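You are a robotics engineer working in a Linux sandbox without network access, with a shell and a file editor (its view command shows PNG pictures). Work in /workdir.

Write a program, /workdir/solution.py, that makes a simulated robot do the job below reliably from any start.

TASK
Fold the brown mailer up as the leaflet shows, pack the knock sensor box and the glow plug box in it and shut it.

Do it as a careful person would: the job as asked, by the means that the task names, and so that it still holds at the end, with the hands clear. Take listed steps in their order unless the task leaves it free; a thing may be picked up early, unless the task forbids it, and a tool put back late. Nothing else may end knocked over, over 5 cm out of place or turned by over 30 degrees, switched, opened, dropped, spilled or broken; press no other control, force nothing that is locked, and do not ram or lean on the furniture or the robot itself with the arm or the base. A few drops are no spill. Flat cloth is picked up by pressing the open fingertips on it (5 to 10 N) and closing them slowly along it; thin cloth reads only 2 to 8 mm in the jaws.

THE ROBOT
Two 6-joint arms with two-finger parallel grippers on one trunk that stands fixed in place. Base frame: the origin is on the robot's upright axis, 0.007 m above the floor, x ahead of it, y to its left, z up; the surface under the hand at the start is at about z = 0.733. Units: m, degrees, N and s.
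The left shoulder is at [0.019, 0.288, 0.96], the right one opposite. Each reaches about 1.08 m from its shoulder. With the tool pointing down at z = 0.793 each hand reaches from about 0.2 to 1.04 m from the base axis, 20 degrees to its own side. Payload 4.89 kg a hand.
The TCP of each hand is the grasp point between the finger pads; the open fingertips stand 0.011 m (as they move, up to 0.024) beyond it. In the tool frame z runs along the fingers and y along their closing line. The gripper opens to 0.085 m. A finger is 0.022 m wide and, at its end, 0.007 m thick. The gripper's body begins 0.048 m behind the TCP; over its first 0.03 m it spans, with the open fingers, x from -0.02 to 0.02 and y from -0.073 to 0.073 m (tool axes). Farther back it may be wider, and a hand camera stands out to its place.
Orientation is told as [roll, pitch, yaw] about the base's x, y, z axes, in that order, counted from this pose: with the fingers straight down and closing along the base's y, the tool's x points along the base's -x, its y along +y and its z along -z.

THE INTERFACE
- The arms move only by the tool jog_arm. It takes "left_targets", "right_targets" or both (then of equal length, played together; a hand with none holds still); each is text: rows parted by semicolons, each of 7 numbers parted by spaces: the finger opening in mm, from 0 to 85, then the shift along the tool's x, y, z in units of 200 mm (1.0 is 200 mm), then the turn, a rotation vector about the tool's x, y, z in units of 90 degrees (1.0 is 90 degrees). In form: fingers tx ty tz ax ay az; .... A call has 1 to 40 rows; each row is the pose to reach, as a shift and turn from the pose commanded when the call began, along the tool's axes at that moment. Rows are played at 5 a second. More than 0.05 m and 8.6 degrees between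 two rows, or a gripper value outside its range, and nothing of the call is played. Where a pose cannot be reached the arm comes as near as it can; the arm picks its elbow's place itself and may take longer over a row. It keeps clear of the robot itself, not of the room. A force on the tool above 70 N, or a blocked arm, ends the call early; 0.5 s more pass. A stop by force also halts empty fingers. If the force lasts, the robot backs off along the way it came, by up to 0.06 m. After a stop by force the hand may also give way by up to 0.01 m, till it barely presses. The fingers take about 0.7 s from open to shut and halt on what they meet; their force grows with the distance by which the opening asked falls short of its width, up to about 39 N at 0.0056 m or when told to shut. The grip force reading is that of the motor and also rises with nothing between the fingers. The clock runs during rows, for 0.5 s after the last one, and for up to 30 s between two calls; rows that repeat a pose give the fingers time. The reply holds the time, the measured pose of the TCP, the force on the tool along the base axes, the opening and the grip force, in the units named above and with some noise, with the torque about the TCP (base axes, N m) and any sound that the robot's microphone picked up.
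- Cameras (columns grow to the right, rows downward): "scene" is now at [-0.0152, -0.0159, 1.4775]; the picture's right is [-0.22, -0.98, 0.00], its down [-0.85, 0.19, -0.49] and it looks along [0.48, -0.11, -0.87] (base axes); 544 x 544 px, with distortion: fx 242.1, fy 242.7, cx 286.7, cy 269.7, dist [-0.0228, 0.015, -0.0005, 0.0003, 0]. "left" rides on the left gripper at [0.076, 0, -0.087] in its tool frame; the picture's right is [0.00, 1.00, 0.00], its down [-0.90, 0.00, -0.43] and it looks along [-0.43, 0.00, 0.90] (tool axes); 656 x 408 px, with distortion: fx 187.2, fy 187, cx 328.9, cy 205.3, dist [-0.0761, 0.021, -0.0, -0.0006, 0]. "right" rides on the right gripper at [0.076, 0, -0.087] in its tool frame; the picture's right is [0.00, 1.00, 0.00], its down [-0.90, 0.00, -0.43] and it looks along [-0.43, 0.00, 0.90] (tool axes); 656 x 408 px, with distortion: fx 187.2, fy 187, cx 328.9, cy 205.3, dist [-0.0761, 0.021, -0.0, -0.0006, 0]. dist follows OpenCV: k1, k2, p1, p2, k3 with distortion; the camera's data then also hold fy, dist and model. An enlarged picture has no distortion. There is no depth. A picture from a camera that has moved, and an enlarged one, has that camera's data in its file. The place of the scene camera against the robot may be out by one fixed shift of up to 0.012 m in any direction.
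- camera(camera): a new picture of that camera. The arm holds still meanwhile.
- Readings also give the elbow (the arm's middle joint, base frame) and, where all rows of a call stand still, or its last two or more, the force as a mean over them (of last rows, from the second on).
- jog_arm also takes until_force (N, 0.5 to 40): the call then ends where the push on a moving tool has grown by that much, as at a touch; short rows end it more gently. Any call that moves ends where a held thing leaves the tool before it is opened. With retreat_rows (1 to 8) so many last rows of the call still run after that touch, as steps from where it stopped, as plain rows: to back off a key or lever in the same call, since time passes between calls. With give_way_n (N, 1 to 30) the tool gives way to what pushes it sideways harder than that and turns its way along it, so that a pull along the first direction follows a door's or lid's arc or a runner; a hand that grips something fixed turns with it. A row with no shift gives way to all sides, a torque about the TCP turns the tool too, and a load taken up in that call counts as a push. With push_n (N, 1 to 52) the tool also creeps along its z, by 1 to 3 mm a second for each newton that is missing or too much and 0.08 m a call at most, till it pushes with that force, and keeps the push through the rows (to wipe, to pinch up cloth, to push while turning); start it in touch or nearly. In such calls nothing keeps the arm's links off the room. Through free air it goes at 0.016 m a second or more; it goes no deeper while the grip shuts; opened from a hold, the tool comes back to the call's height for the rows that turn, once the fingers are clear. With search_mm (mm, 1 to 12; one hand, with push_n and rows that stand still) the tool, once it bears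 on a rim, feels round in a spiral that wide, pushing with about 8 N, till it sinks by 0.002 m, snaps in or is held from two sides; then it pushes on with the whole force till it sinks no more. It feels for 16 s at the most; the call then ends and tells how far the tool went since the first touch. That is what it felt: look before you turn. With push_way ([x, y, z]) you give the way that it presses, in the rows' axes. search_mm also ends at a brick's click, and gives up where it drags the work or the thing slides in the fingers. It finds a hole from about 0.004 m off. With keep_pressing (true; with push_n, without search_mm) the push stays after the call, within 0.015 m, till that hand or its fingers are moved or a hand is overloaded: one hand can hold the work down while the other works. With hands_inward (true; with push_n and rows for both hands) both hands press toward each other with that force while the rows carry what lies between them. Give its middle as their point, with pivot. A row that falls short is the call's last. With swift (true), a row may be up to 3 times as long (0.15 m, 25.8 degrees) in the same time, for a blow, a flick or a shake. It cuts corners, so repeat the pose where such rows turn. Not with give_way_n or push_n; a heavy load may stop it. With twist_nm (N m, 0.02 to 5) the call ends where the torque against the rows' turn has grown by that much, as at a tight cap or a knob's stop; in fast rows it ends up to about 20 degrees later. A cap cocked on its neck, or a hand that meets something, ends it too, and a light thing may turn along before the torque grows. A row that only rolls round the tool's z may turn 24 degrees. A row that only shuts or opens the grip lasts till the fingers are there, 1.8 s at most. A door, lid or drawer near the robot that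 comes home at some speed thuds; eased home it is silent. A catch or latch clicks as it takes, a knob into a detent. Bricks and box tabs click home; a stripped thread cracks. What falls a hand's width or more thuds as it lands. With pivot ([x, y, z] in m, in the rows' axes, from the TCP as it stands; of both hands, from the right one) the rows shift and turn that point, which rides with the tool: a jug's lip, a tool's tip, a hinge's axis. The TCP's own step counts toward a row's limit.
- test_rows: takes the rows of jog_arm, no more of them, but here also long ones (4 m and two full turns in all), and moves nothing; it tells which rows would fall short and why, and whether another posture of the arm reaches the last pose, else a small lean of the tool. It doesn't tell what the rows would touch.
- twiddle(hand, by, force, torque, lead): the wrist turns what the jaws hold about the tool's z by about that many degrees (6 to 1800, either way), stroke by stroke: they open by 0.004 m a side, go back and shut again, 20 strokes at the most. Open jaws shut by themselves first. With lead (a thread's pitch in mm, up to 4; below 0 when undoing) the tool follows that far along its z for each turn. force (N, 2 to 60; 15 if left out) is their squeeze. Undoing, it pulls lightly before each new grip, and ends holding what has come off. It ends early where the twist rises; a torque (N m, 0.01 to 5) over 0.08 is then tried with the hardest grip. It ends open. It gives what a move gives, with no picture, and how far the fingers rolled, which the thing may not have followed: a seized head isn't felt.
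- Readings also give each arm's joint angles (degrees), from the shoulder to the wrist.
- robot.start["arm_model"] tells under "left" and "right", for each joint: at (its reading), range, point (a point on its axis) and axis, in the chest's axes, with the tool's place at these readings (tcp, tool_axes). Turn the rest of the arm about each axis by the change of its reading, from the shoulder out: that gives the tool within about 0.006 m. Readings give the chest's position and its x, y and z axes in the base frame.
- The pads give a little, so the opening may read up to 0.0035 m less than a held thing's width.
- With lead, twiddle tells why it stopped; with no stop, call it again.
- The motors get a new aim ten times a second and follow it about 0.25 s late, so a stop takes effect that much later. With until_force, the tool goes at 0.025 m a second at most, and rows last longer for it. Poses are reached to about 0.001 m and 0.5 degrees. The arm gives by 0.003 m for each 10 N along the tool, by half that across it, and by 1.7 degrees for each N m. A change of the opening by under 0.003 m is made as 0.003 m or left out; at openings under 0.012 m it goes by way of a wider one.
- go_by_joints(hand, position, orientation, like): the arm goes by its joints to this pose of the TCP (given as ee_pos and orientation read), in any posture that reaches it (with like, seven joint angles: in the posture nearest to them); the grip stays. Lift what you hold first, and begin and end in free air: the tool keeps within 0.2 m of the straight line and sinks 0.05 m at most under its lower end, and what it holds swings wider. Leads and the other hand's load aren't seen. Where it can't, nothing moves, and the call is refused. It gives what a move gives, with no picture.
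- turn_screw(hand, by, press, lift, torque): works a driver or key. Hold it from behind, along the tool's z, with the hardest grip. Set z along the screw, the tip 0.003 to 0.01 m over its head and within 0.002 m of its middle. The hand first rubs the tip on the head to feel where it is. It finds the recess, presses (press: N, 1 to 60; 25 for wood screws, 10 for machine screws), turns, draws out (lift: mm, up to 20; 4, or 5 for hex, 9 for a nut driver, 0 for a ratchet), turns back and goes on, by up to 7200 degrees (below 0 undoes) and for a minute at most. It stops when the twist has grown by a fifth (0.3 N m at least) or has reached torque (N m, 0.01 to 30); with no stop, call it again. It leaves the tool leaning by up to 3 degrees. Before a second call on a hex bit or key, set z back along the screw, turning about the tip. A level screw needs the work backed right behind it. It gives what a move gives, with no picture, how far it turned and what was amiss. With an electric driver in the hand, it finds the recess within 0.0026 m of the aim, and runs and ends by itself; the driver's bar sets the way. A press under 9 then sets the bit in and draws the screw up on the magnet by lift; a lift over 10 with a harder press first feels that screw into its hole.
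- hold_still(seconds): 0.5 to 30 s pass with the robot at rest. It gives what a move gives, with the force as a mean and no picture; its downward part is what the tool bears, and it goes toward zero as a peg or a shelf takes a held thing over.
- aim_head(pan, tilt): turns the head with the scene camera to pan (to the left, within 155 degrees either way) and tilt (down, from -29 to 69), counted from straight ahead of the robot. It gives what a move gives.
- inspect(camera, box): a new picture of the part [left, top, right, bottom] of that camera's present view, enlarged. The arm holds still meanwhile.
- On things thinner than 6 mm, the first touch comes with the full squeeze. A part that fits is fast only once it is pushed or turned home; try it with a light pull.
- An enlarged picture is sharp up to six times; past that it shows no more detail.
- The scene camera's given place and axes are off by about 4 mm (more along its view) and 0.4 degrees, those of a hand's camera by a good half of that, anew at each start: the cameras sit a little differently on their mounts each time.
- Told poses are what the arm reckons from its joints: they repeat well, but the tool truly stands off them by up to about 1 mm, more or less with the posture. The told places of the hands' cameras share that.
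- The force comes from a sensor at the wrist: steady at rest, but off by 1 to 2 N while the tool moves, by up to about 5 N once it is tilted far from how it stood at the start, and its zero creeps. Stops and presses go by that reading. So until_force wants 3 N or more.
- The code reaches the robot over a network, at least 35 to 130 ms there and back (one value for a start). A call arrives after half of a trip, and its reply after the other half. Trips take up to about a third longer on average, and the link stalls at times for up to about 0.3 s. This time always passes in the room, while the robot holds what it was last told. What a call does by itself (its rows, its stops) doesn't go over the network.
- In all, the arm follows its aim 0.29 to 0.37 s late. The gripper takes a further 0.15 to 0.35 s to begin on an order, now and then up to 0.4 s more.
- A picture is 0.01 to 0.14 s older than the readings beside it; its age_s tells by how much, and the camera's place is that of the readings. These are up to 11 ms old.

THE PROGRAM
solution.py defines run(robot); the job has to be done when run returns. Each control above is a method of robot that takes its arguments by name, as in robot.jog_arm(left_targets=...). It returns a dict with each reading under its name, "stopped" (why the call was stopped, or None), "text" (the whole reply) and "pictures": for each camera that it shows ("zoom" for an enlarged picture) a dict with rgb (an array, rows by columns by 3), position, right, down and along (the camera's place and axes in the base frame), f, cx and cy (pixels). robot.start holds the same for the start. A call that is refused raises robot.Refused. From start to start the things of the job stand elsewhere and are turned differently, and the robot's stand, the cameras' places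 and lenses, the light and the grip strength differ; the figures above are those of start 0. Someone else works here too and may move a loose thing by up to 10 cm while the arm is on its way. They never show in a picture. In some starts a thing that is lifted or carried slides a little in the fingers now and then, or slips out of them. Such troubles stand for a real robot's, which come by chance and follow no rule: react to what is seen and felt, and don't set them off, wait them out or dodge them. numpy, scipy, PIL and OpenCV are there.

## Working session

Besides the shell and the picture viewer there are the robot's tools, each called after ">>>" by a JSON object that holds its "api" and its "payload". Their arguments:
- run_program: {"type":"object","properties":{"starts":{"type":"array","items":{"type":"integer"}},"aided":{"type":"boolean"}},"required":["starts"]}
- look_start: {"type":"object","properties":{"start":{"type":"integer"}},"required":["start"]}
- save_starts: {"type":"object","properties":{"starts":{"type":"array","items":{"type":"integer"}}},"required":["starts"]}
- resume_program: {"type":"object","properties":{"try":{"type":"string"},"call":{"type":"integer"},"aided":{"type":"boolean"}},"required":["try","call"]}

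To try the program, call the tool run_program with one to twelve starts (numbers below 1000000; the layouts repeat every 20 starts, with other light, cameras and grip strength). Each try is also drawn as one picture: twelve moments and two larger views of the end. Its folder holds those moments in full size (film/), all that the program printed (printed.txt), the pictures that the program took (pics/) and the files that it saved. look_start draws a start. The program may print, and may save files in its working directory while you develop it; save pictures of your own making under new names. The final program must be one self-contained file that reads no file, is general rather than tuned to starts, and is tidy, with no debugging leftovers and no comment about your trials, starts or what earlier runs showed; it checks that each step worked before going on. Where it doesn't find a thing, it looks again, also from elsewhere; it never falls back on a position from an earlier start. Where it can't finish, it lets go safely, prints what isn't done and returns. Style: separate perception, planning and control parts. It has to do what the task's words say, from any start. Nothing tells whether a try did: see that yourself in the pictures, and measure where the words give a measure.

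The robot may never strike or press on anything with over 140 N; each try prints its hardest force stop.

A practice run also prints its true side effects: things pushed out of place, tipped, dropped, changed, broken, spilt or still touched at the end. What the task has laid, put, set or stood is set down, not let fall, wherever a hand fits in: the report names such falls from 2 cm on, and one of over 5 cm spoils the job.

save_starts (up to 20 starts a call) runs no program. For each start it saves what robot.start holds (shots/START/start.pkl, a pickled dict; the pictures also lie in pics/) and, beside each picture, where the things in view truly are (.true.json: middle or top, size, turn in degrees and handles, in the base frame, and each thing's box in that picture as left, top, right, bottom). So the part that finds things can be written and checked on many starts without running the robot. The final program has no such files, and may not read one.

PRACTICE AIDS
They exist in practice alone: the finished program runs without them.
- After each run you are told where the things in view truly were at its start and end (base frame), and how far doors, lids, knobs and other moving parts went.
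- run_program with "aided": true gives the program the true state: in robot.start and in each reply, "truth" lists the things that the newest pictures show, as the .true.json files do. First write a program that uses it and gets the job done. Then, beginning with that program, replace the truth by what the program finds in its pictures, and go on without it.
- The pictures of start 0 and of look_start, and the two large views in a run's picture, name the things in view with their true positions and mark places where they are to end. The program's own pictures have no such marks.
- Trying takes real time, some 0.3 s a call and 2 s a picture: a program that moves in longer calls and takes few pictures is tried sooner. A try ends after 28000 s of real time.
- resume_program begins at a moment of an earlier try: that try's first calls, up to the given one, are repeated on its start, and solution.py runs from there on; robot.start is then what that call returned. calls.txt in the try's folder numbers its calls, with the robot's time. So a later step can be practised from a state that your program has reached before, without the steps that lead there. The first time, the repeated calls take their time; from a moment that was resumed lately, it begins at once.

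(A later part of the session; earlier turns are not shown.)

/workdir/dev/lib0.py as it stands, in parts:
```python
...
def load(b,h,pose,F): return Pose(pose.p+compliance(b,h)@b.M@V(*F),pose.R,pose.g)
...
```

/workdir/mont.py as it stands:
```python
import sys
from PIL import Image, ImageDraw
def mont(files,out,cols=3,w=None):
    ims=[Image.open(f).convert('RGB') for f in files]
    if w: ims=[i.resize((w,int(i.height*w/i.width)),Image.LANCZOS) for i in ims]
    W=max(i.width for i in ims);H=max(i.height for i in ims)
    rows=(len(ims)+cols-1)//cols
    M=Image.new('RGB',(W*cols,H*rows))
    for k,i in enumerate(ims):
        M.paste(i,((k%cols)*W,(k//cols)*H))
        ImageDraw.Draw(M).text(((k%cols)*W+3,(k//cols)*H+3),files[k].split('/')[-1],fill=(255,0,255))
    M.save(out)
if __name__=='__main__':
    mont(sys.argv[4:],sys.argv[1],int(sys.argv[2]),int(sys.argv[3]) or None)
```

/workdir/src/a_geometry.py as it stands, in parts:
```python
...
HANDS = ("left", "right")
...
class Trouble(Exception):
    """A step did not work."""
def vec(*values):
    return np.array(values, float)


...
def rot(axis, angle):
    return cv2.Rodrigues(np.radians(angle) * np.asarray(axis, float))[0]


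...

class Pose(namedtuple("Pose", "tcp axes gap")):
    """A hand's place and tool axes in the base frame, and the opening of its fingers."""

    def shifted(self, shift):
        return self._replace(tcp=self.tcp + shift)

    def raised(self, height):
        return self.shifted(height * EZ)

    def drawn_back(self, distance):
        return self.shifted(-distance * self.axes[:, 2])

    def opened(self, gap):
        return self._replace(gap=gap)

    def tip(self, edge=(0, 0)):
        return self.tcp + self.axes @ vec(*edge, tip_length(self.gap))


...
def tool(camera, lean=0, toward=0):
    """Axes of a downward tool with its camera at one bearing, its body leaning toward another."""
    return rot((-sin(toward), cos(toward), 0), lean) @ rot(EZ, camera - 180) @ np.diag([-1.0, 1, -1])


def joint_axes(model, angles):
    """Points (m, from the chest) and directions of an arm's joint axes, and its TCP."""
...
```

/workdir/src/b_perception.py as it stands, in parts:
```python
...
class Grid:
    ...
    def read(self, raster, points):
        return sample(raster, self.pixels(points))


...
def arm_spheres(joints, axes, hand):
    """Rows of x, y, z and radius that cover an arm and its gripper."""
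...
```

```bash
cd /workdir && cat dev/st.py; cat build.sh last.sh; ls dev runs
```

```text
Z=V(0,0,1)
def dwell(b,t=5): b.note(b.r.hold_still(seconds=t))
def edge_lift(S,hinge,u,r,o,E,end,N=13):
    b=S.b;hinge=V(*hinge);u=V(*u)
    def P(a,r): return S.at(hinge+r*(cos(a)*u+sin(a)*Z),o,off=E)
    S.work([up(P(0,r+9),8),S.lw(P(0,r+9),-3*Z)],wait=1)
    hinge[2]=S.tip(E)[2]
    S.work(S.lw(P(0,r),-10*u-2.5*Z),step=5,wait=2);b.log('edge')
    hinge+=u*((S.tip(E)-hinge)@u-r)
    def L(a):
        e=cos(a)*u+sin(a)*Z;t=cos(a)*Z-sin(a)*u
        return S.lw(P(a,r),-np.interp(a,[30,90],[N,8])*e+np.interp(a,[0,12,30,90],[0,250,250,150])/r*t)
    S.work([L(a) for a in np.r_[0,2,4,7,10,np.arange(15,end+1,5)]],wait=1);b.log('lifted')
def front(b,sg=1):
    S=Side(b,sg)
    H=S.at((-20,45,3),(150,30,150),off=(11,0));o=(-90,3.5,-90);E=(-11,0);X=30
    S.both(S.at((X,-130,60),o,off=E),up(H,60))
    S.hold([up(H,8)]);press(S,H,(0,-7,-40))
    edge_lift(S,(X,-56.5,1.3),(0,-1,0),63,o,E,90)
    def Q(a,r=52): return S.at((X,-56.5-r*cos(a)-1.5*sin(a),1.5+r*sin(a)-1.5*cos(a)),o,off=E)
    back=S.at((X,-125,20),o,off=E)
    S.work([S.at((X,-85,75),o,off=E),up(back,45),back]);b.log('off')
    if ang(b,'front wall')<20: raise SystemExit
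    S.work([Q(60,30),Q(80,45)]+[Q(a) for a in range(90,141,10)]+[S.lw(Q(150),(0,4,-11)),S.lw(Q(166),(0,3,-18))],step=12);dwell(b,6);b.log('166')
    S.work([Q(150),Q(130),Q(110),Q(90),Q(70),up(Q(70),40)],step=20,turn=8);b.log('off');o=(0,0,0)
    S.work([S.at((X,-57,90),o,50),S.at((X,-57,35),o,50),S.at((X,-56.5,30),o,0)],step=20,wait=3);b.log('grip %.1f'%b.meas(S.w).g)
    S.hold([H,up(H,120),S.at((-300,0,200),(180,0,0))])
    return S,X
def carry(b,S,X,o2,yaw2):
    G=lambda z,g=0,t=0: S.at((X,-56.5,30+z),(0,t,-90),g)
    a=G(45,t=12);b.o=V(*o2,b.o[2]);b.M=rot('z',yaw2)
    S.work([a,G(45,t=12)],step=15,turn=5);b.log('carried')
    S.work([G(8),G(0)],step=10,wait=1);b.log('down')
    S.work([G(0,40),G(0,40),G(70,40)],step=20);b.log('let go');fine_frame(b)
def back(b):
    S=Side(b,1)
    o=(-90,3.5,90);E=(11,0);X=-10
    H=S.at((-35,-14,3.5),(-90,30,192),off=(0,6.5))
    S.both([S.at((100,100,130),(-90,0,0)),S.at((X,295,60),o,off=E)],[b.cmd[S.h],up(H,100)]);S.hold(up(H,8));press(S,H,(0,7,-45))
    edge_lift(S,(X,228.9,1.3),(0,1,0),56.6,o,E,90)
    def G(bw,l,ph,g=0,r=22): return S.at((X,56.5+63*cos(bw)+109.4*cos(bw+l)+r*cos(ph),1.5+63*sin(bw)+109.4*sin(bw+l)+r*sin(ph)),(0,90-ph,90),g)
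    a=S.at((X,262,72),o,off=E);o=(0,0,0)
    S.work([a,S.at((X,250,70),o,60)],wait=1);b.log('off')
    if ang(b,'tuck flap')<20: raise SystemExit
    fine_frame(b)
    S.work([S.at((X,250,24),o,60),G(0,0,90,30),G(0,0,90)],step=10,wait=3);b.log('grip %.1f'%b.meas('right').g)
    if b.meas('right').g>6: raise SystemExit
    save(b)
    S.work([G(t,0,90+t*.4) for t in range(10,101,10)],step=20);dwell(b,3);b.log('100')
    S.work([G(t,0,t+40) for t in range(85,54,-15)]+[G(55,0,95,50)]*3+[G(55,0,95,85,80)]);b.log('off')
def back2(b):
    S=Side(b,1);X=99;o=(0,0,0)
    def W(bw,l,g=0,r=60,x=0): return S.at((X,56.5+63*cos(bw)+r*cos(bw+l),1.5+63*sin(bw)+r*sin(bw+l)),(0,90-bw-l+x,90),g)
    S.work([S.at((X,135,225),o,85),S.at((X,135,100),o,85),S.at((X,90,110),o,85),S.at((X,56.5,120),o,50),W(90,0)],step=20,wait=3);b.log('grip %.1f'%b.meas('right').g);b.zoom()
    if not 1<b.meas('right').g<6: raise SystemExit
    for bw,l in((92,-8),(95,-16),(100,-28),(110,-45)): S.work(S.lw(W(bw,l),(0,-5,-10)),step=8,turn=4,wait=2);b.log('z %.1f %s'%(b.meas('right').g,np.round(b.last['right_ft_torque'],2)))
    if ang(b,'lid')>-20: raise SystemExit
    m=b.meas(S.h);m.g=0;S.hold([up(m,5),Pose(m.p+b.M@V(-70,-8,130),m.R,0),S.at((-260,0,160),(180,15,180))]);b.log('holder off')
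    S.work([S.lw(W(t,l),(0,0,-F)) for t,l,F in((120,-52,11),(130,-58,11),(140,-64,11),(150,-69,14),(160,-74,18),(170,-80,22))],step=10);dwell(b,6);b.log('170')
    S.work([W(t,l) for t,l in((150,-68),(130,-56),(110,-44),(95,-35))],step=20)
    S.work([W(95,-35,60)]*3+[W(95,-35,60,120),up(W(95,-35,60,120),60)]);b.log('off');b.zoom()
def hold3(S):
    b=S.b;H=S.at((-46,0,3),(180,15,180),off=(11,0))
    S.both([up(b.cmd[S.w],20),S.at((200,0,170),(-90,0,0))],[up(b.meas(S.h),max(0,110-b.tip(S.h)[2])),up(H,110)])
    fine_frame(b);H=S.at((-46,0,3),(180,15,180),off=(11,0));S.hold([S.at((-46-20,0,78),(180,15,180),off=(11,0)),up(H,8)],step=25);press(S,H,(7,0,-45));b.log('hold')
def ears(S):
    b=S.b
    C=np.array([(x*u,y*v,z) for x,y,z in((11,6.5,0),(6.5,13,-6)) for u in(-1,1) for v in(-1,1)])
    for k in(-1,1):
        def P(a,z=6.5):
            r=np.interp(a,[10,60,150],[47,40,36])
            l=V(np.interp(a,[-40,0,50,110,150],[44 if k>0 else 35,40 if k>0 else 35,35,35,25]),np.interp(a,[40,150],[6 if k>0 else 0,-8*k]))
            R=ori(-90,np.hypot(*l),np.degrees(np.arctan2(l[1],l[0])))
            e=V(cos(a),-k*sin(a),0);n=V(sin(a),k*cos(a),0);c=C@R.T
            p=r*e
            if a<0: p=V(52.5*cos(a)-5.5,-k*52.5*sin(a),0);n=V(0,k,0)
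            return S.at(V(84.8,k*56.5,z-c[:,2].min())+p+n*(1.5-(c@n).min()),R)
        st=P(-58);st.p+=b.M@V(0,4*k,0);far=Pose(st.p+b.M@S.m((40,0,20)),st.R,0)
        S.work([up(far,90),far,st]);b.log('behind ear')
        for A in(0,50,100):
            S.work([P(a) for a in range(A-50,A+1,10)],step=10,wait=2);b.log(A)
            if np.linalg.norm(S.force())>12: b.zoom();raise SystemExit
        S.work([P(a) for a in range(110,151,10)]);dwell(b,5);b.log('150')
        S.work([P(a) for a in range(135,59,-15)]+[Pose(P(60).p+b.M@S.m((50,0,80)),P(60).R,0)]);b.log('off')
def side(S):
    b=S.b;o=(0,3.5,0);E=(-11,0)
    S.work([S.at((228,0,60),o,off=E)])
    edge_lift(S,(154.6,0,1.3),(1,0,0),64.9,o,E,80,N=11)
    a=S.at((195,0,80),o,off=E);o=(-90,0,0)
    S.work([a,S.at((182,0,78),o,70)],wait=1);b.log('off');b.zoom()
    def G(t,g=0): return S.at((88.2+66*cos(t),0,1.5+66*sin(t)+32),o,g)
    S.work([S.at((182,0,28),o,70),G(0,30),G(0)],step=10,wait=3);b.log('grip %.1f'%b.meas(S.w).g)
    if not 1<b.meas(S.w).g<6: raise SystemExit
    S.work([G(t) for t in range(10,51,10)],wait=2);b.log('50')
    S.work([G(t) for t in range(60,91,10)]);dwell(b,3);b.log('90');b.zoom()
    S.work([G(t) for t in range(75,44,-15)]+[G(45,50)]*3+[up(G(45,50),50)]);b.log('off');b.zoom()
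def ridge(S):
    b=S.b
    def T(x,z): return S.at((x,0,z),(0,0,0),off=(-11,0))
    S.work([up(b.cmd[S.w],15),T(185,145),T(185,85)])
    S.work([T(140,95),T(100,105),T(75,105),T(72,90),T(72,75)],step=12,wait=2);b.log('90')
    S.work(S.lw(T(71,71),(-4,0,-30)),step=4,wait=2);b.log('30N')
    S.work(S.lw(T(68,66),(-5,0,-45)),step=4,wait=2);b.log('45N');dwell(b,5);b.log('dwell');b.zoom(half=150)
    S.work([T(70,75),T(80,95),T(100,115)],step=12);b.log('off')
def roll(S):
    b=S.b;b.heard=''
    def A(x,z,g=56,l=0): return S.at((x+g/2,15,z),(-90,l,-90),g)
    def D(g,F): return S.lw(A(89.5-max(g,9)/2-g/2,15,g,35),(0,0,-F))
    def lg(t): b.log('%s g=%.1f/%.0f'%(t,b.meas(S.w).g,b.last[S.w+'_gripper_force']))
    S.work([A(135,140),A(190,140),A(190,85)]);b.log('behind')
    S.work([A(140,95),A(100,105),A(70,105),A(52,92),A(42,72),A(40,52,54)],step=10,wait=1);b.log('110')
    S.work([A(44,36,46),A(60,29,30),A(69,28,21)],step=3,wait=1);lg('160')
    S.work([A(69,30,21,35)],turn=6,wait=1);lg('lean')
    S.work([D(17,0),D(17,45)],step=3,wait=8);lg('press')
    for g in(13,0,17,13,0,17,13,0):
        S.work(D(g,48),wait=8);lg(g)
        if g==0 and 'click' in b.heard: break
    S.work([D(0,-10)]+[A(55,22,60,35)]*4+[A(55,110,60,35),A(55,130,60)]);lg('open')
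def unhold(S):
    b=S.b;m=b.meas(S.h);m.g=0;S.hold([up(m,3),Pose(m.p-m.R[:,2]*120,m.R,0)],step=25)
def park(S): return S.at((250,-20,170),(-90,0,0))
def pack(b,name,Y,W,Hh):
    t=b.T[name];c=b.M.T@(V(*t['centre'])*1000-b.o);S=Side(b,1 if c[0]>0 else -1)
    a=(t['yaw']-np.degrees(np.arctan2(b.M[1,0],b.M[0,0])))%180-180
    def G(z,g): return b.at((c[0],c[1],z),ori(a),g)
    S.both([G(130,W+25)],[park(Side(b,-S.sg))]);S.work([G(40,W+25),G(Hh-8,W+25),G(Hh-8,W-3)],step=20,wait=4);b.log('grip %.1f/%.0f'%(b.meas(S.w).g,b.last[S.w+'_gripper_force']))
    R=ori(0 if a>-90 else -180)
    def P(z,g=W-3): return b.at((0,Y,z),R,g)
    S.work([G(100,W-3),P(100),P(45)],step=30);S.work(P(26),step=6,wait=2);b.log('in')
    S.work([P(26,W+5)]*4+[P(120,W+5)],step=20);b.log('out');out(b.M.T@(V(*b.T[name]['centre'])*1000-b.o),b.T[name]['yaw'])
def hold_rim(S):
    H=S.at((-83,-40,67),rot('y',-10)@ori(180,28,-90),off=(-11,-6.5));S.hold([up(H,70),up(H,8)]);press(S,H,(0,0,-25));S.b.log('rim')
def TK(S,e,ph,g=0,r=20,lean=28,X=-30):
    R=rot('x',ph-90)@ori(180,lean,180)
    return S.at((X,58+109.4*cos(e)+r*cos(ph),64.5+109.4*sin(e)+r*sin(ph)),R,g)
def take_tuck(S):
    b=S.b
    S.hold([up(b.cmd[S.h],60),up(TK(S,60,90,85),90),TK(S,60,90,85,r=12)]);b.log('astride')
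    S.hold([TK(S,75,90,40),TK(S,90,90,0)],step=10,wait=4);b.log('tuck %.1f'%b.meas(S.h).g)
    S.hold(S.lh(TK(S,90,90,0),(0,0,-15)),wait=2);b.log('press')
def wing(S):
    b=S.b
    C=np.array([(x*u,y*v,z) for x,y,z in((11,6.5,0),(6.5,13,-6)) for u in(-1,1) for v in(-1,1)])
    def P(a,z=125):
        r=np.interp(a,[0,60,150],[42,40,38])
        l=V(np.interp(a,[0,50,110,150],[30,35,35,35]),np.interp(a,[40,165],[6,-18]))
        R=ori(-90,np.hypot(*l),np.degrees(np.arctan2(l[1],l[0])))
        e=V(cos(a),-sin(a),0);n=V(sin(a),cos(a),0);c=C@R.T
        return S.at(V(77.1,58,z-c[:,2].min())+r*e+n*(1.5-(c@n).min()),R)
    st=P(-20);far=Pose(st.p+b.M@S.m((45,0,0)),st.R,0)
    S.work([S.at((190,20,190),(-45,25,0)),far,st]);b.log('behind wing')
    for A in(30,80,130): S.work([P(a) for a in range(A-40,A+1,10)],step=10,wait=2);b.log(A)
    S.work([P(a) for a in range(140,171,10)]+[S.lw(P(172),(0,4,0))]);dwell(b,6);b.log('170');b.zoom()
    S.work([P(a) for a in range(150,74,-15)]+[Pose(P(75).p+b.M@S.m((70,0,30)),P(75).R,0)]);b.log('off')
def handover(S):
    b=S.b;T=Side(b,-S.sg);G=TK(T,90,90,50)
    T.hold([T.at((-170,58,280),(180,28,180),50),Pose(G.p-G.R[:,2]*70,G.R,50),G,TK(T,90,90,0)],step=25,wait=4);b.log('both %.1f'%b.meas(T.h).g)
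    G=TK(S,90,90,50)
    S.both([T.lh(TK(T,90,90,0),(0,0,-15))],[TK(S,90,90,0),G,G,G,Pose(G.p-G.R[:,2]*70,G.R,50),S.at((-190,40,260),(180,28,180),0)]);b.log('over')
    return T
def prefold(S):
    b=S.b
    S.hold([TK(S,90,90)]+[TK(S,e,ph) for e,ph in((80,105),(65,115),(50,125),(35,140))],step=12,turn=6);dwell(b,3);b.log('105');b.zoom()
    S.hold([TK(S,e,ph) for e,ph in((50,140),(65,140),(80,145),(90,148))],step=12,turn=6,wait=2);b.log('up')
    G=TK(S,80,140,70);S.hold([TK(S,80,140),G,G,G,Pose(G.p-G.R[:,2]*70,G.R,70)]);b.log('off');b.zoom()
def shut(S):
    b=S.b
    def K(e,a,lean,g):
        p=V(0,58-(109.4-a)*cos(e)+1.5*sin(e),64.5+(109.4-a)*sin(e)+1.5*cos(e))
        R=ori(0,lean,90);sgn=np.sign(R[1,1]);return S.at(p,R,g,off=(0,sgn*g/2))
    def T(e,t,a=42,r=38):
        x,y=a+r*cos(t)+1.5*sin(t),r*sin(t)+1.5*(1-cos(t));return K(e,a,e-np.degrees(np.arctan2(y,x)),np.hypot(x,y))
    def F(e,r=82): return S.at((0,58-r*cos(e)+1.5*sin(e)+6.5,64.5+r*sin(e)+1.5*cos(e)),(0,0,0))
    S.work([S.at((70,60,260),(0,0,0)),S.at((0,140,250),(0,0,0)),S.at((0,140,145),(0,0,0))]);b.log('behind')
    S.work([F(e) for e in range(90,19,-10)],step=12);dwell(b,3);b.log('20')
    S.work([F(e) for e in range(30,61,10)]+[up(F(60),45)],step=15);b.log('off')
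    S.work([up(T(50,45),55),up(T(50,45),55),up(T(50,45),15)],step=15,wait=1);b.log('over');save(b)
    S.work([T(50,50),T(44,58)],step=5,wait=1);b.log('on');b.zoom()
    if np.linalg.norm(S.force())>10: raise SystemExit
    S.work([T(42,t) for t in(60,70,80,90,100,108)],step=4,wait=3);b.log('tuck');b.zoom()
    S.work([T(e,108) for e in(36,30,25)],step=4,wait=2);b.log('entered');b.zoom()
    S.work([K(25,42,-15,70),K(22,35,0,70)],step=4,wait=1);b.log('open')
    S.work([K(e,30,0,70) for e in(15,8,3)],step=4,wait=1);b.log('3')
    S.work(S.lw(K(0,30,0,70),(0,0,-8)),step=2,wait=2);dwell(b,6);b.log('home')
    S.work([up(K(0,30,0,70),z) for z in(5,30,120)],step=15);b.log('off')
cat dev/lib0.py dev/st.py "$@" > solution.py; python3 mock.py || { echo 'syntax error here' > solution.py; echo BUILD FAILED; }
d=$(ls -d runs/*|tail -1); echo $d; date; cat $d/log.txt | sed 's/  */ /g; s/\[ /[/g; s/ \]/]/g'; tail -20 $d/printed.txt; ls $d/pics/*zoom.png >/dev/null 2>&1 && python3 mont.py v/a.png ${1:-4} ${2:-450} $(ls $d/pics/*zoom.png | tail -${3:-${1:-4}})
dev:
e1.py
e10.py
e2.py
e3.py
e4.py
e5.py
e6.py
e7.py
e8.py
e9.py
lib0.py
st.py
st_v1.py

runs:
002_start1
003_start9
004_start9
005_start9
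006_start9
007_start9
008_start9
009_start9
010_start9
011_start9
012_start9
013_start9
014_start9
015_start9
016_start9
017_start9
018_start9
019_start9
020_start9
021_start9
022_start9
023_start9
024_start9
025_start9
026_start9
027_start9
028_start9
029_start9
030_start9
031_start9
032_start9
033_start9
034_start9
035_start9
036_start9
```

```bash
cd /workdir && cat tp.py top.py mock.py mont.py; ls runs/002_start1/pics | head -30; ls v; cat runs/036_start9/calls.txt | tail -3 | cut -c1-300
```

```text
import pickle,json,time,sys
exec(open('src/a_geometry.py').read()+open('src/b_perception.py').read())
np.set_printoptions(precision=1,suppress=True,linewidth=200)
def spheres(s,model=None):
    out=[]
    for h in HANDS:
        p,a,_=joint_axes((model or s['arm_model'])[h],s[h+'_joint angles'])
        P=Pose(1000*vec(*s[h+'_ee_pos']),Rotation.from_euler('xyz',s[h+'_orientation'],degrees=True).as_matrix()@np.diag([-1.,1,-1]),1000*s[h+'_finger_gap'])
        out.append(arm_spheres(1000*(p+s['chest position']),a,P))
    return np.vstack(out)
def survey(n):
    s=pickle.load(open(f'shots/{n}/start.pkl','rb'));t=json.load(open(f'shots/{n}/pics/000_scene.true.json'));t={x['name']:x for x in(t if isinstance(t,list) else t['things'])}
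    v=View(s['pictures']['scene'],spheres(s))
    m=search_mailer(v,Mailer(Frame((550,0,738),-90),{}),range(-180,180,4));m,q=fit_mailer(v,m,free_height=True)
    T=t['brown mailer'];true=Frame((T['centre'][0]*1e3,T['centre'][1]*1e3,T['foot_top_z'][0]*1e3),wrap(T['yaw']+90)-90)
    txt=f'{n} q={q:.2f} {m.frame.origin-true.origin} {wrap(m.frame.yaw-true.yaw):.1f}'
    v=View(s['pictures']['scene'],spheres(s),(m.frame,true));m=Mailer(true,{});cs={}
    for c in CARTONS:
        f=find_carton(v,c,Grid((600,0),(440,600),2),true.origin[2]);cs[c]=f
        txt+=' | '+('None' if f is None else f"{f.to_local(1e3*vec(*t[c.name]['centre']))[:2]} {wrap(f.yaw-t[c.name]['yaw'],180):.0f}")
    B=Bench(v,m,[f.to_base(prism(rectangle(-c.length/2,c.length/2,-c.width/2,c.width/2),0,c.height)) for c,f in cs.items() if f])
    return v,m,cs,B,txt
if __name__=='__main__':
    ims=[]
    for n in range(20):
        t0=time.time();v,m,cs,B,txt=survey(n);print(txt,'%.1fs'%(time.time()-t0))
        im=np.clip(v.from_above(v.colour,B.grid,m.frame.origin[2])*170,0,255).astype('u1')
        im[B.room==0,0]=255;im[(B.inside>6)&(B.inside<12)]=(0,255,0);im[v.from_above(v.hidden,B.grid,740)>.5,2]=255;im[v.from_above(v.card,B.grid,m.frame.origin[2])>.5,1]=255
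        ims.append(im[::-1,::-1,::-1])
    cv2.imwrite('v/a.png',np.vstack([np.hstack(ims[i:i+5]) for i in range(0,20,5)]))
import pickle,numpy as np,cv2,json
def proj(P,X):
    d=X-P['position'];z=d@P['along'];x=d@P['right']/z;y=d@P['down']/z
    k=P.get('dist',np.zeros(5));r=x*x+y*y;f=1+k[0]*r+k[1]*r*r
    return P['cx']+P['f']*(x*f+2*k[2]*x*y+k[3]*(r+2*x*x)),P['cy']+P.get('fy',P['f'])*(y*f+k[2]*(r+2*y*y)+2*k[3]*x*y)
ims=[]
for s in range(20):
    d=pickle.load(open(f'shots/{s}/start.pkl','rb'));P=d['pictures']['scene']
    Y,X=np.meshgrid(np.arange(.65,-.8,-.003),np.arange(1.15,.1,-.003))
    u,v=proj(P,np.stack([X,Y,X*0+.74],-1))
    o=cv2.remap(P['rgb'][...,::-1].copy(),u.astype('f4'),v.astype('f4'),cv2.INTER_CUBIC)
    for x in np.arange(.2,1.1,.1):
        for y in np.arange(-.7,.65,.1): cv2.circle(o,(int((.65-y)/.003),int((1.15-x)/.003)),2 if abs(x-.5)<.01 or abs(y)<.01 else 1,(255,0,255),-1)
    cv2.putText(o,str(s),(5,20),0,.7,(0,255,0),2);ims.append(o)
cv2.imwrite('v/a.png',np.vstack([np.hstack(ims[i:i+4]) for i in range(0,20,4)]))
import pickle,json,sys,os,numpy as np,runpy
from scipy.spatial.transform import Rotation as Rot
D=np.diag([-1.,1,-1])
class Mock:
    class Refused(Exception): pass
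    def __init__(s,n=9):
        s.start=pickle.load(open(f'/workdir/shots/{n}/start.pkl','rb'));s.st=dict(s.start)
        t=json.load(open(f'/workdir/shots/{n}/pics/000_scene.true.json'));t=t if isinstance(t,list) else t['things']
        have={x['name'] for x in t};m=[x for x in t if x['name']=='brown mailer'][0]
        for k in['front wall','back wall','lid','tuck flap']+[a+' '+b for a in('left','right') for b in('front ear','back ear','outer wall','wall top','inner wall','lid wing')]:
            if 'brown mailer '+k not in have: t.append({'name':'brown mailer '+k,'centre':m['centre'],'pivot':m['centre'],'now':0})
        for x in t:
            if 'now' in x: x['now']=-40 if x['name'].endswith(' lid') else 80
        s.start['truth']=s.st['truth']=t
    def jog_arm(s,**k):
        for h in('left','right'):
            if h+'_targets' in k:
                r=np.array([x.split() for x in k[h+'_targets'].split(';')],float);assert np.isfinite(r).all() and len(r)<=40 and r[:,0].min()>=0 and r[:,0].max()<=85
                R=Rot.from_euler('xyz',s.st[h+'_orientation'],degrees=True).as_matrix()@D
                s.st[h+'_ee_pos']=np.array(s.st[h+'_ee_pos'])+R@r[-1,1:4]*.2
                s.st[h+'_orientation']=Rot.from_matrix(R@Rot.from_rotvec(r[-1,4:]*np.pi/2).as_matrix()@D).as_euler('xyz',degrees=True);s.st[h+'_finger_gap']=max(2.7,r[-1,0])/1000
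        s.st['time_s']+=len(r)*.2+.6
        return dict(s.st,text='')
    def __getattr__(s,n): return lambda **k: dict(s.st,text='')
if __name__=='__main__':
    os.makedirs('/tmp/mock',exist_ok=True);os.chdir('/tmp/mock');m=Mock();runpy.run_path('/workdir/solution.py')['run'](m);print('mock ok',round(m.st['time_s']))
import sys
from PIL import Image, ImageDraw
def mont(files,out,cols=3,w=None):
    ims=[Image.open(f).convert('RGB') for f in files]
    if w: ims=[i.resize((w,int(i.height*w/i.width)),Image.LANCZOS) for i in ims]
    W=max(i.width for i in ims);H=max(i.height for i in ims)
    rows=(len(ims)+cols-1)//cols
    M=Image.new('RGB',(W*cols,H*rows))
    for k,i in enumerate(ims):
        M.paste(i,((k%cols)*W,(k//cols)*H))
        ImageDraw.Draw(M).text(((k%cols)*W+3,(k//cols)*H+3),files[k].split('/')[-1],fill=(255,0,255))
    M.save(out)
if __name__=='__main__':
    mont(sys.argv[4:],sys.argv[1],int(sys.argv[2]),int(sys.argv[3]) or None)
000_left.json
000_left.png
000_right.json
000_right.png
000_scene.json
000_scene.png
001_zoom.json
001_zoom.png
002_zoom.json
002_zoom.png
003_zoom.json
003_zoom.png
004_zoom.json
004_zoom.png
005_zoom.json
005_zoom.png
006_zoom.json
006_zoom.png
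007_zoom.json
007_zoom.png
008_zoom.json
008_zoom.png
a.png
all.png
208 514.5 s jog_arm
209 535.1 s hold_still
210 535.1 s inspect
```

View /workdir/start0/pics/000_scene.png

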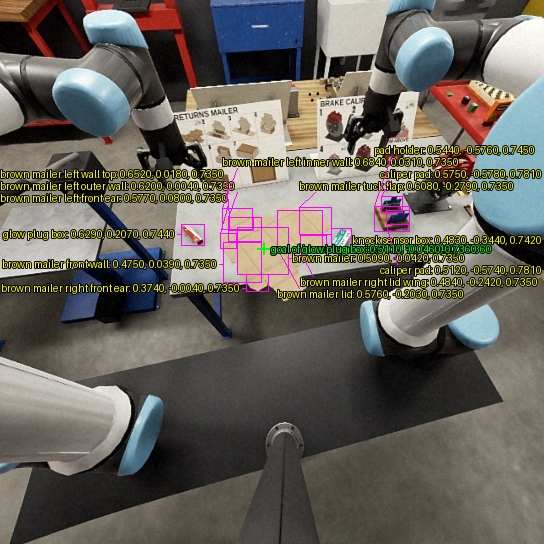

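```bash
cd /workdir && python3 mont.py v/b.png 4 420 runs/002_start1/pics/00[1-4]_zoom.png && python3 top.py
```

```text
(no output)
```

View /workdir/v/b.png

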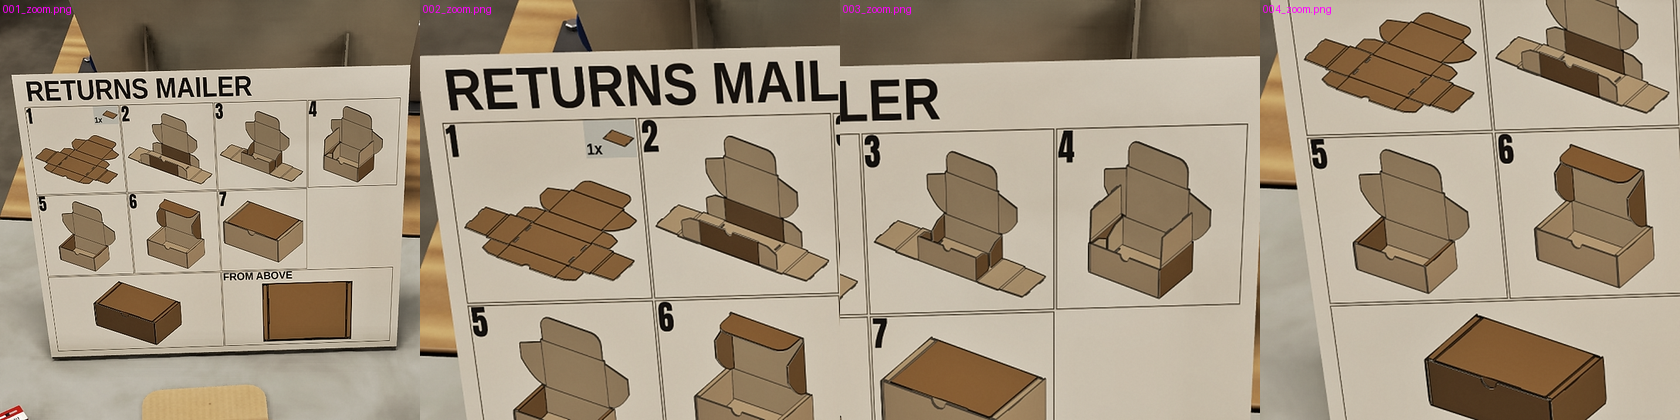

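View /workdir/v/a.png

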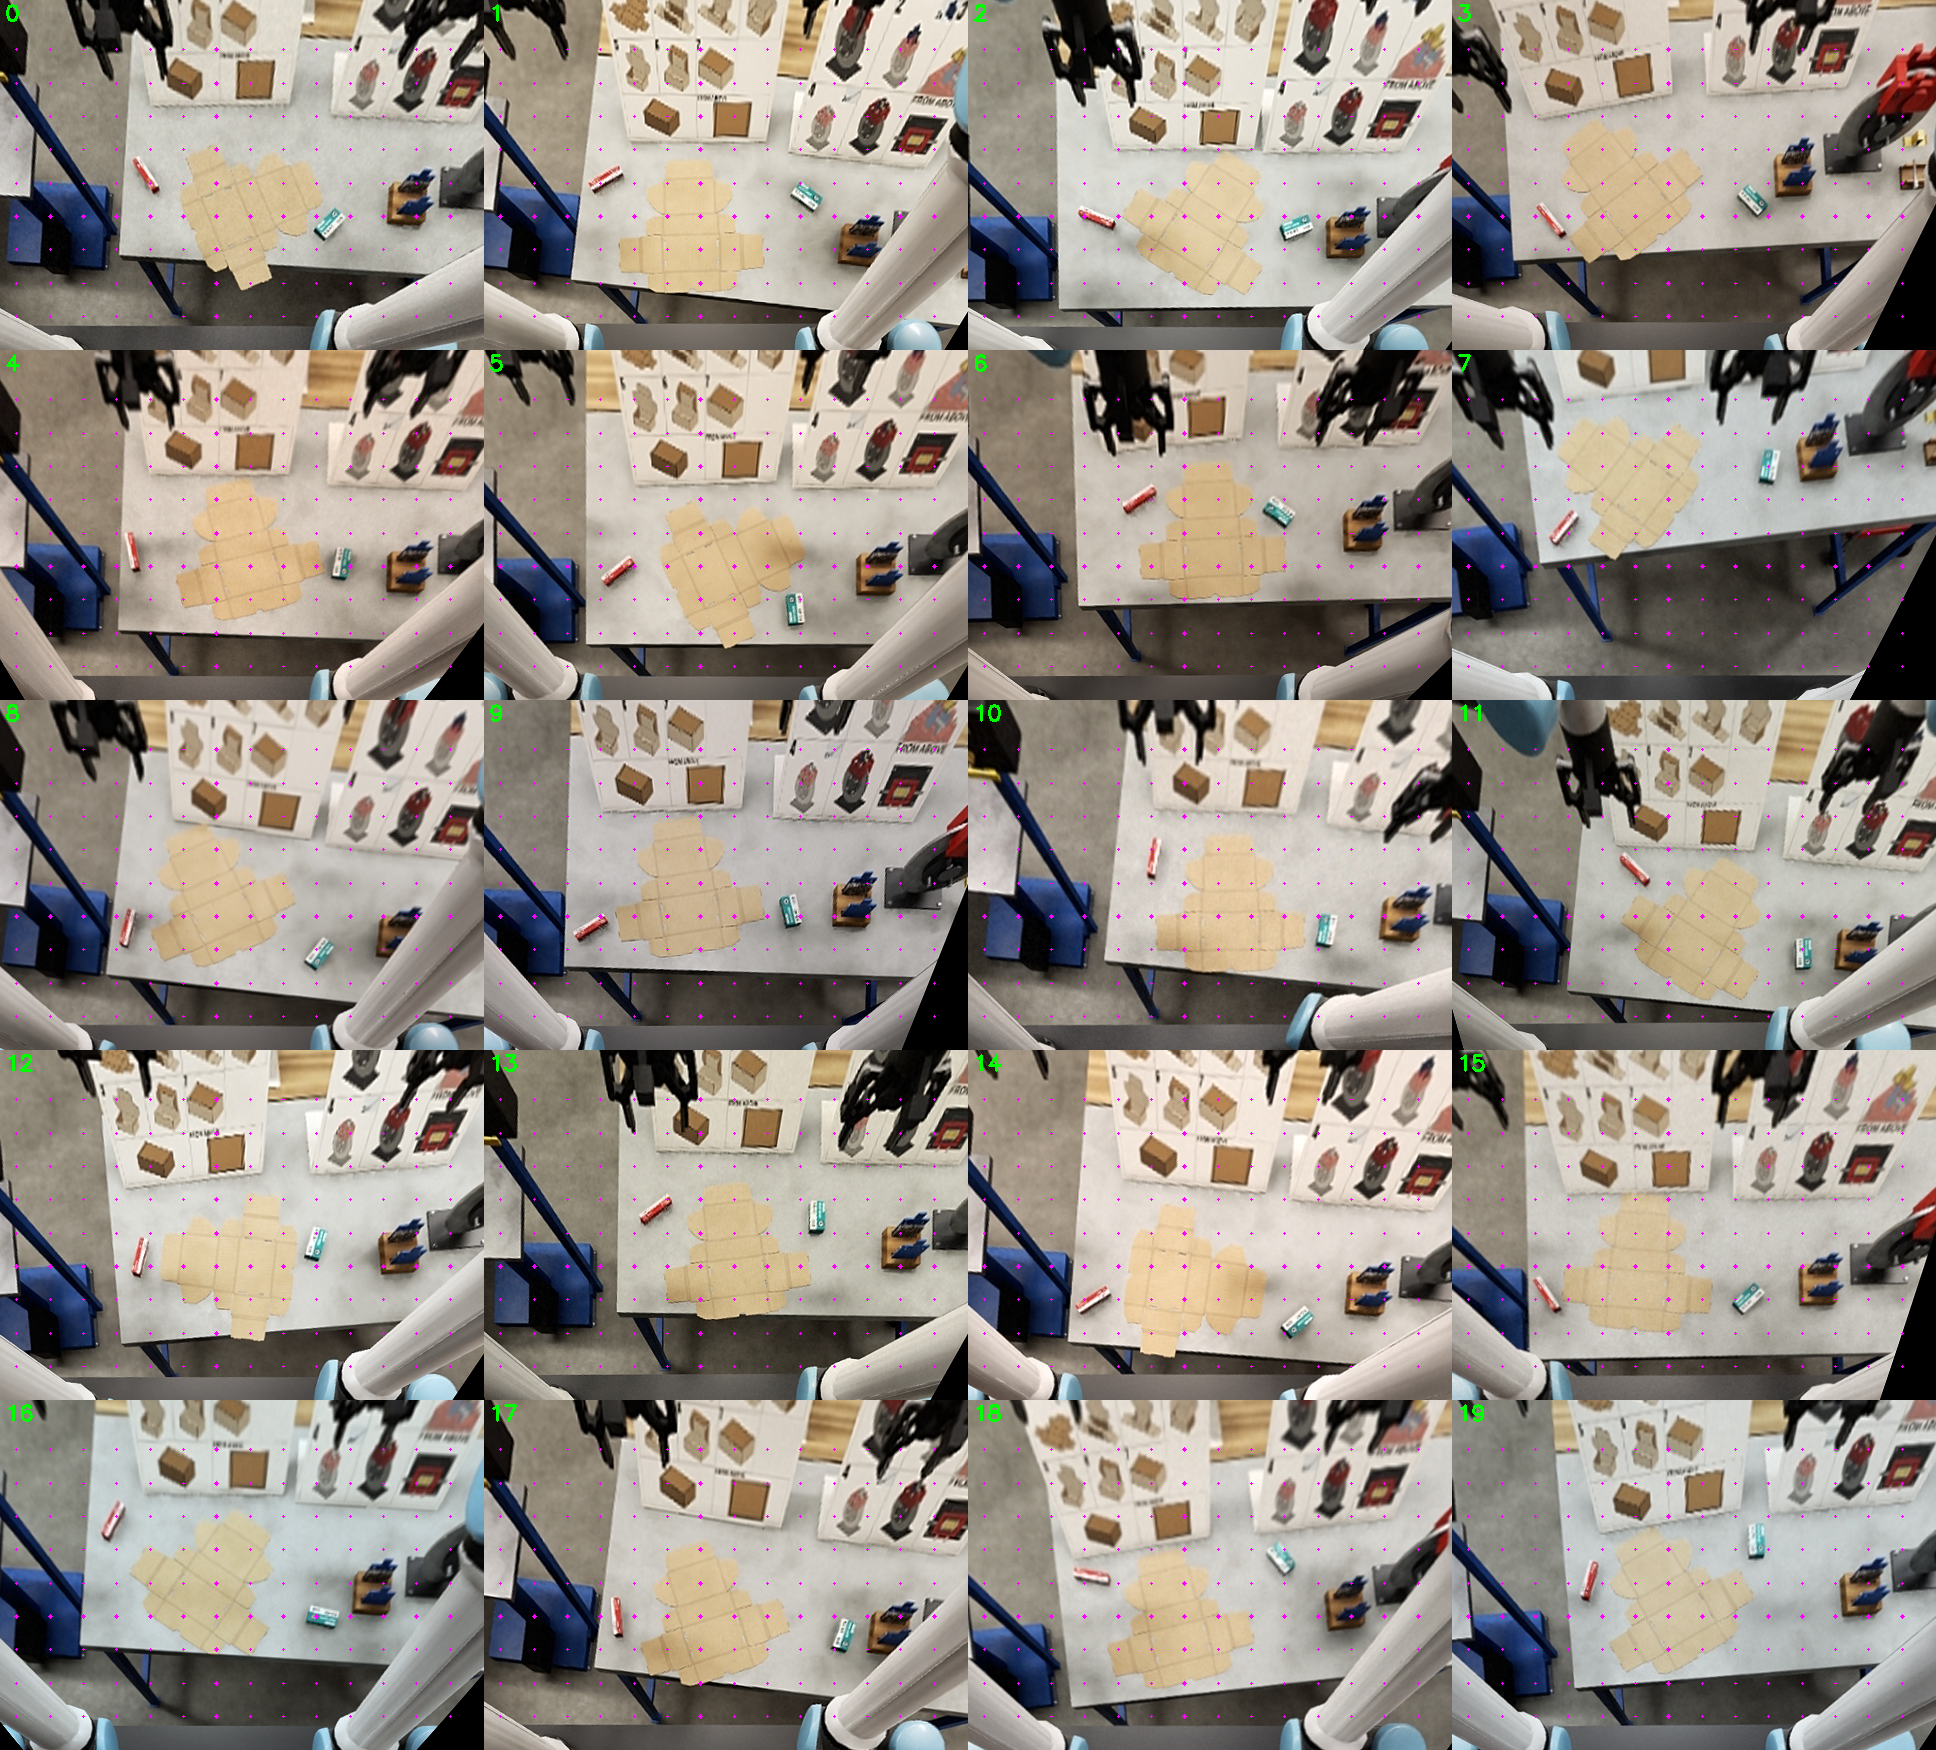

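```bash
cd /workdir && python3 - <<'E'
import json
t=json.load(open('shots/9/pics/000_scene.true.json'));t=t if isinstance(t,list) else t['things']
for x in t:
    if not x['name'].startswith('brown'): print(x['name'],x.get('centre'),x.get('size'),x.get('foot_top_z'))
print(open('runs/036_start9/pics/260_zoom.json').read().replace('\n','').replace(' ',''))
from PIL import Image
print(Image.open('runs/036_start9/pics/260_zoom.png').size)
s=open('src/a_geometry.py').read()
s=s.replace('''class Pose(namedtuple("Pose", "tcp axes gap")):
    """A hand's place and tool axes in the base frame, and the opening of its fingers."""
''','''class Pose(namedtuple("Pose", "tcp axes gap push", defaults=[np.zeros(3)])):
    """A hand's place and tool axes in the base frame, its fingers' opening and the force that it exerts."""
''')
s=s.replace('''        return self._replace(tcp=self.tcp + shift)
''','''        return Pose(self.tcp + shift, self.axes, self.gap)
''')
open('src/a_geometry.py','w').write(s)
E
grep -h "STATE\|>>" runs/0[23]*/log.txt | sort | uniq -c | sort -rn | cut -c1-220 | head -24; tail -3 runs/036_start9/log.txt
cat > src/d_arms.py <<'E'


# =============================================================================================
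# Control: the arms
# =============================================================================================

def rows_through(start, paths, step, turn):
    """Splits the hands' paths, which are run side by side, into rows of at most this step and turn."""
    rows = []
    for index in range(max(map(len, paths.values()))):
        end = {hand: path[min(index, len(path) - 1)] for hand, path in paths.items()}
        spins = {hand: Rotation.from_matrix(start[hand].axes.T @ end[hand].axes).as_rotvec(degrees=True) for hand in end}
        count = max(max(np.linalg.norm(end[hand].tcp - start[hand].tcp) / step, np.linalg.norm(spins[hand]) / turn)
                    for hand in end)
        for share in np.linspace(0, 1, max(1, int(np.ceil(count - 1e-6))) + 1)[1:]:
            rows.append({hand: Pose(start[hand].tcp + share * (end[hand].tcp - start[hand].tcp),
                                    start[hand].axes @ rot(spins[hand], share),
                                    start[hand].gap + share * (end[hand].gap - start[hand].gap)) for hand in end})
        start = end
    return rows


class Arms:
    """Moves the hands along paths of poses and keeps the latest readings."""

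    JOINT_GIVE = np.diag([0.47, 0.43, 0, 0.28, 0.07, -0.37, 0])     # mm per N and square metre of lever
    TOOL_GIVE = 0.27                                                # mm per N

    def __init__(self, robot):
        self.robot, self.reading, self.heard = robot, robot.start, ""
        self.model = robot.start["arm_model"]
        self.aim = {hand: self.pose(hand) for hand in HANDS}

    def call(self, control, **arguments):
        try:
            reply = getattr(self.robot, control)(**arguments)
        except self.robot.Refused as refusal:
            raise Trouble(f"{control} was refused: {refusal}") from refusal
        if "left_ee_pos" in reply:
            self.reading = reply
        self.heard += " ".join(re.findall("^heard.*", reply["text"], re.MULTILINE))
        return reply

    def pose(self, hand):
        turn = Rotation.from_euler("xyz", self.reading[hand + "_orientation"], degrees=True)
        return Pose(1000 * vec(*self.reading[hand + "_ee_pos"]), turn.as_matrix() @ tool(180),
                    1000 * self.reading[hand + "_finger_gap"])

    def push(self, hand):
        """The force that the hand exerts."""
        return -vec(*self.reading.get(hand + "_mean force", self.reading[hand + "_wrist_force"]))

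    def joints(self, hand):
        return joint_axes(self.model[hand], self.reading[hand + "_joint angles"])

    def spheres(self):
        covers = []
        for hand in HANDS:
            points, axes, _ = self.joints(hand)
            covers.append(arm_spheres(1000 * (points + self.reading["chest position"]), axes, self.pose(hand)))
        return np.vstack(covers)

    def give(self, hand, push):
        """How far the aim has to lie beyond the hand for it to push like this."""
        points, axes, tcp = self.joints(hand)
        levers = np.cross(axes, tcp - points)
        return levers.T @ self.JOINT_GIVE @ levers @ push + self.TOOL_GIVE * push

    def targets(self, rows):
        def line(aim, row):
            spin = Rotation.from_matrix(aim.axes.T @ row.axes).as_rotvec(degrees=True)
            numbers = np.clip(row.gap, 0, 85), *(row.tcp - aim.tcp) @ aim.axes / 200, *spin / 90
            return " ".join(f"{number:.5f}" for number in numbers)

        return {hand + "_targets": ";".join(line(self.aim[hand], row[hand]) for row in rows) for hand in rows[0]}

    def move(self, paths, step=40, turn=8, wait=0, **options):
        """Runs a path for each hand named, then waits so many rows. True if until_force ended it."""
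        aims = {hand: [pose.shifted(self.give(hand, pose.push)) for pose in path] for hand, path in paths.items()}
        rows = rows_through(self.aim, aims, step, turn)
        rows += rows[-1:] * wait
        while rows:
            reply = self.call("jog_arm", **self.targets(rows[:40]), **options)
            if not reply["stopped"] and "out of reach" not in reply["text"]:
                self.aim.update(rows[:40][-1])
                rows = rows[40:]
                continue
            number = re.search(r"row (\d+)", reply["text"])
            played = min(int(number.group(1)) if number else 0, len(rows) - 1)
            rows = [{**self.aim, **row} for row in rows[played:]]
            self.aim = {hand: self.pose(hand).opened(rows[0][hand].gap) for hand in HANDS}
            if "left the tool" not in reply["text"]:
                if "until_force" in options and "out of reach" not in reply["text"]:
                    return True
                raise Trouble(f"the arm stopped: {reply['stopped'] or 'out of reach'}")
        for hand in HANDS:
            off = np.linalg.norm(self.pose(hand).tcp - self.aim[hand].tcp)
            if np.linalg.norm(self.push(hand)) < 3.5 and off > (0.7 if wait or hand not in paths else 2.2):
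                self.aim[hand] = self.pose(hand).opened(self.aim[hand].gap)
        return False

    def press(self, poses):
        """Sets the hands down from just above these poses and trims their push by the wrist sensors."""
        self.move({hand: [pose.raised(8)] for hand, pose in poses.items()}, step=25)
        wanted = {hand: pose.push + self.push(hand) for hand, pose in poses.items()}
        if max(np.linalg.norm(self.push(hand)) for hand in poses) > 8:
            raise Trouble("a hand met something on its way down")
        self.move({hand: [pose.raised(0), pose] for hand, pose in poses.items()}, step=8, wait=2)
        for _ in range(5):
            lack = {hand: wanted[hand] - self.push(hand) for hand in poses}
            if max(abs(force[2]) for force in lack.values()) < 3:
                return
            self.move({hand: [self.aim[hand]._replace(push=1.1 * np.clip(force, -12, 12))]
                       for hand, force in lack.items()}, wait=2)
        raise Trouble("a hand found nothing to press on")

    def rest(self, seconds):
        self.call("hold_still", seconds=seconds)
E
```

```text
knock sensor box [0.517, -0.268, 0.739] [0.085, 0.045, 0.018] [0.73, 0.748]
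glow plug box [0.469, 0.327, 0.741] [0.105, 0.024, 0.021] [0.73, 0.751]
leaflet [0.922, 0.088, 0.863] [0.42, 0.193, 0.265] [0.73, 0.996]
{"position":[-0.0093,0.0075,1.4819],"right":[0.0962,-0.9954,0.0],"down":[-0.8358,-0.0808,-0.543],"along":[0.5405,0.0522,-0.8397],"f":1027.6,"cx":236.6,"cy":323.7,"age_s":0.034}
(544, 544)
      4 STATE 0 {"o": [455.8, 22.4, 730.0], "yaw": -84.44}
      2 STATE 0 {"o": [458.52, 23.71, 730.0], "yaw": -88.35}
      2    >> ['stopped in row 5 (right hand): the held thing left the tool; the commanded pose is now the measured one']
      2    >> ['stopped in row 4 (right hand): the held thing left the tool; the commanded pose is now the measured one']
      1 STATE 9 {"o": [462.0, 24.0, 730.0], "yaw": -88.1}
      1 STATE 9 {"o": [454.29, 22.0, 730.0], "yaw": -86.08}
      1 STATE 9 {"o": [454.29, 21.75, 730.0], "yaw": -86.04}
      1 STATE 56 {"o": [458.52, 23.71, 730.0], "yaw": -88.47}
      1 STATE 5 {"o": [462.0, 24.0, 730.0], "yaw": -88.1}
      1 STATE 46 {"o": [458.52, 23.71, 730.0], "yaw": -88.35}
      1 STATE 41 {"o": [462.33, 24.0, 730.0], "yaw": -87.67}
      1 STATE 41 {"o": [454.04, 21.75, 730.0], "yaw": -86.06}
      1 STATE 36 {"o": [451.2, 22.2, 730.0], "yaw": -86.18}
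      1 STATE 33 {"o": [462.0, 24.0, 730.0], "yaw": -88.1}
      1 STATE 32 {"o": [458.52, 23.71, 730.0], "yaw": -88.35}
      1 STATE 29 {"o": [462.33, 24.0, 730.0], "yaw": -87.67}
      1 STATE 29 {"o": [454.3, 21.75, 730.0], "yaw": -86.0}
      1 STATE 28 {"o": [458.52, 23.71, 730.0], "yaw": -88.35}
      1 STATE 27 {"o": [462.0, 24.0, 730.0], "yaw": -88.1}
      1 STATE 26 {"o": [461.6, 24.0, 730.0], "yaw": -87.14}
      1 STATE 25 {"o": [454.04, 21.75, 730.0], "yaw": -86.06}
      1 STATE 24 {"o": [454.29, 21.75, 730.0], "yaw": -86.04}
      1 STATE 22 {"o": [455.8, 22.4, 730.0], "yaw": -84.44}
      1 STATE 21 {"o": [454.29, 22.0, 730.0], "yaw": -86.08}
off #21 R(0.5 -55.9 186.7) bw=91
   sync left [ 1.1 -0.9  2. ]
end #24 L(-249.9 -19.8 169.8) R(250.0 -19.5 170.0)
```

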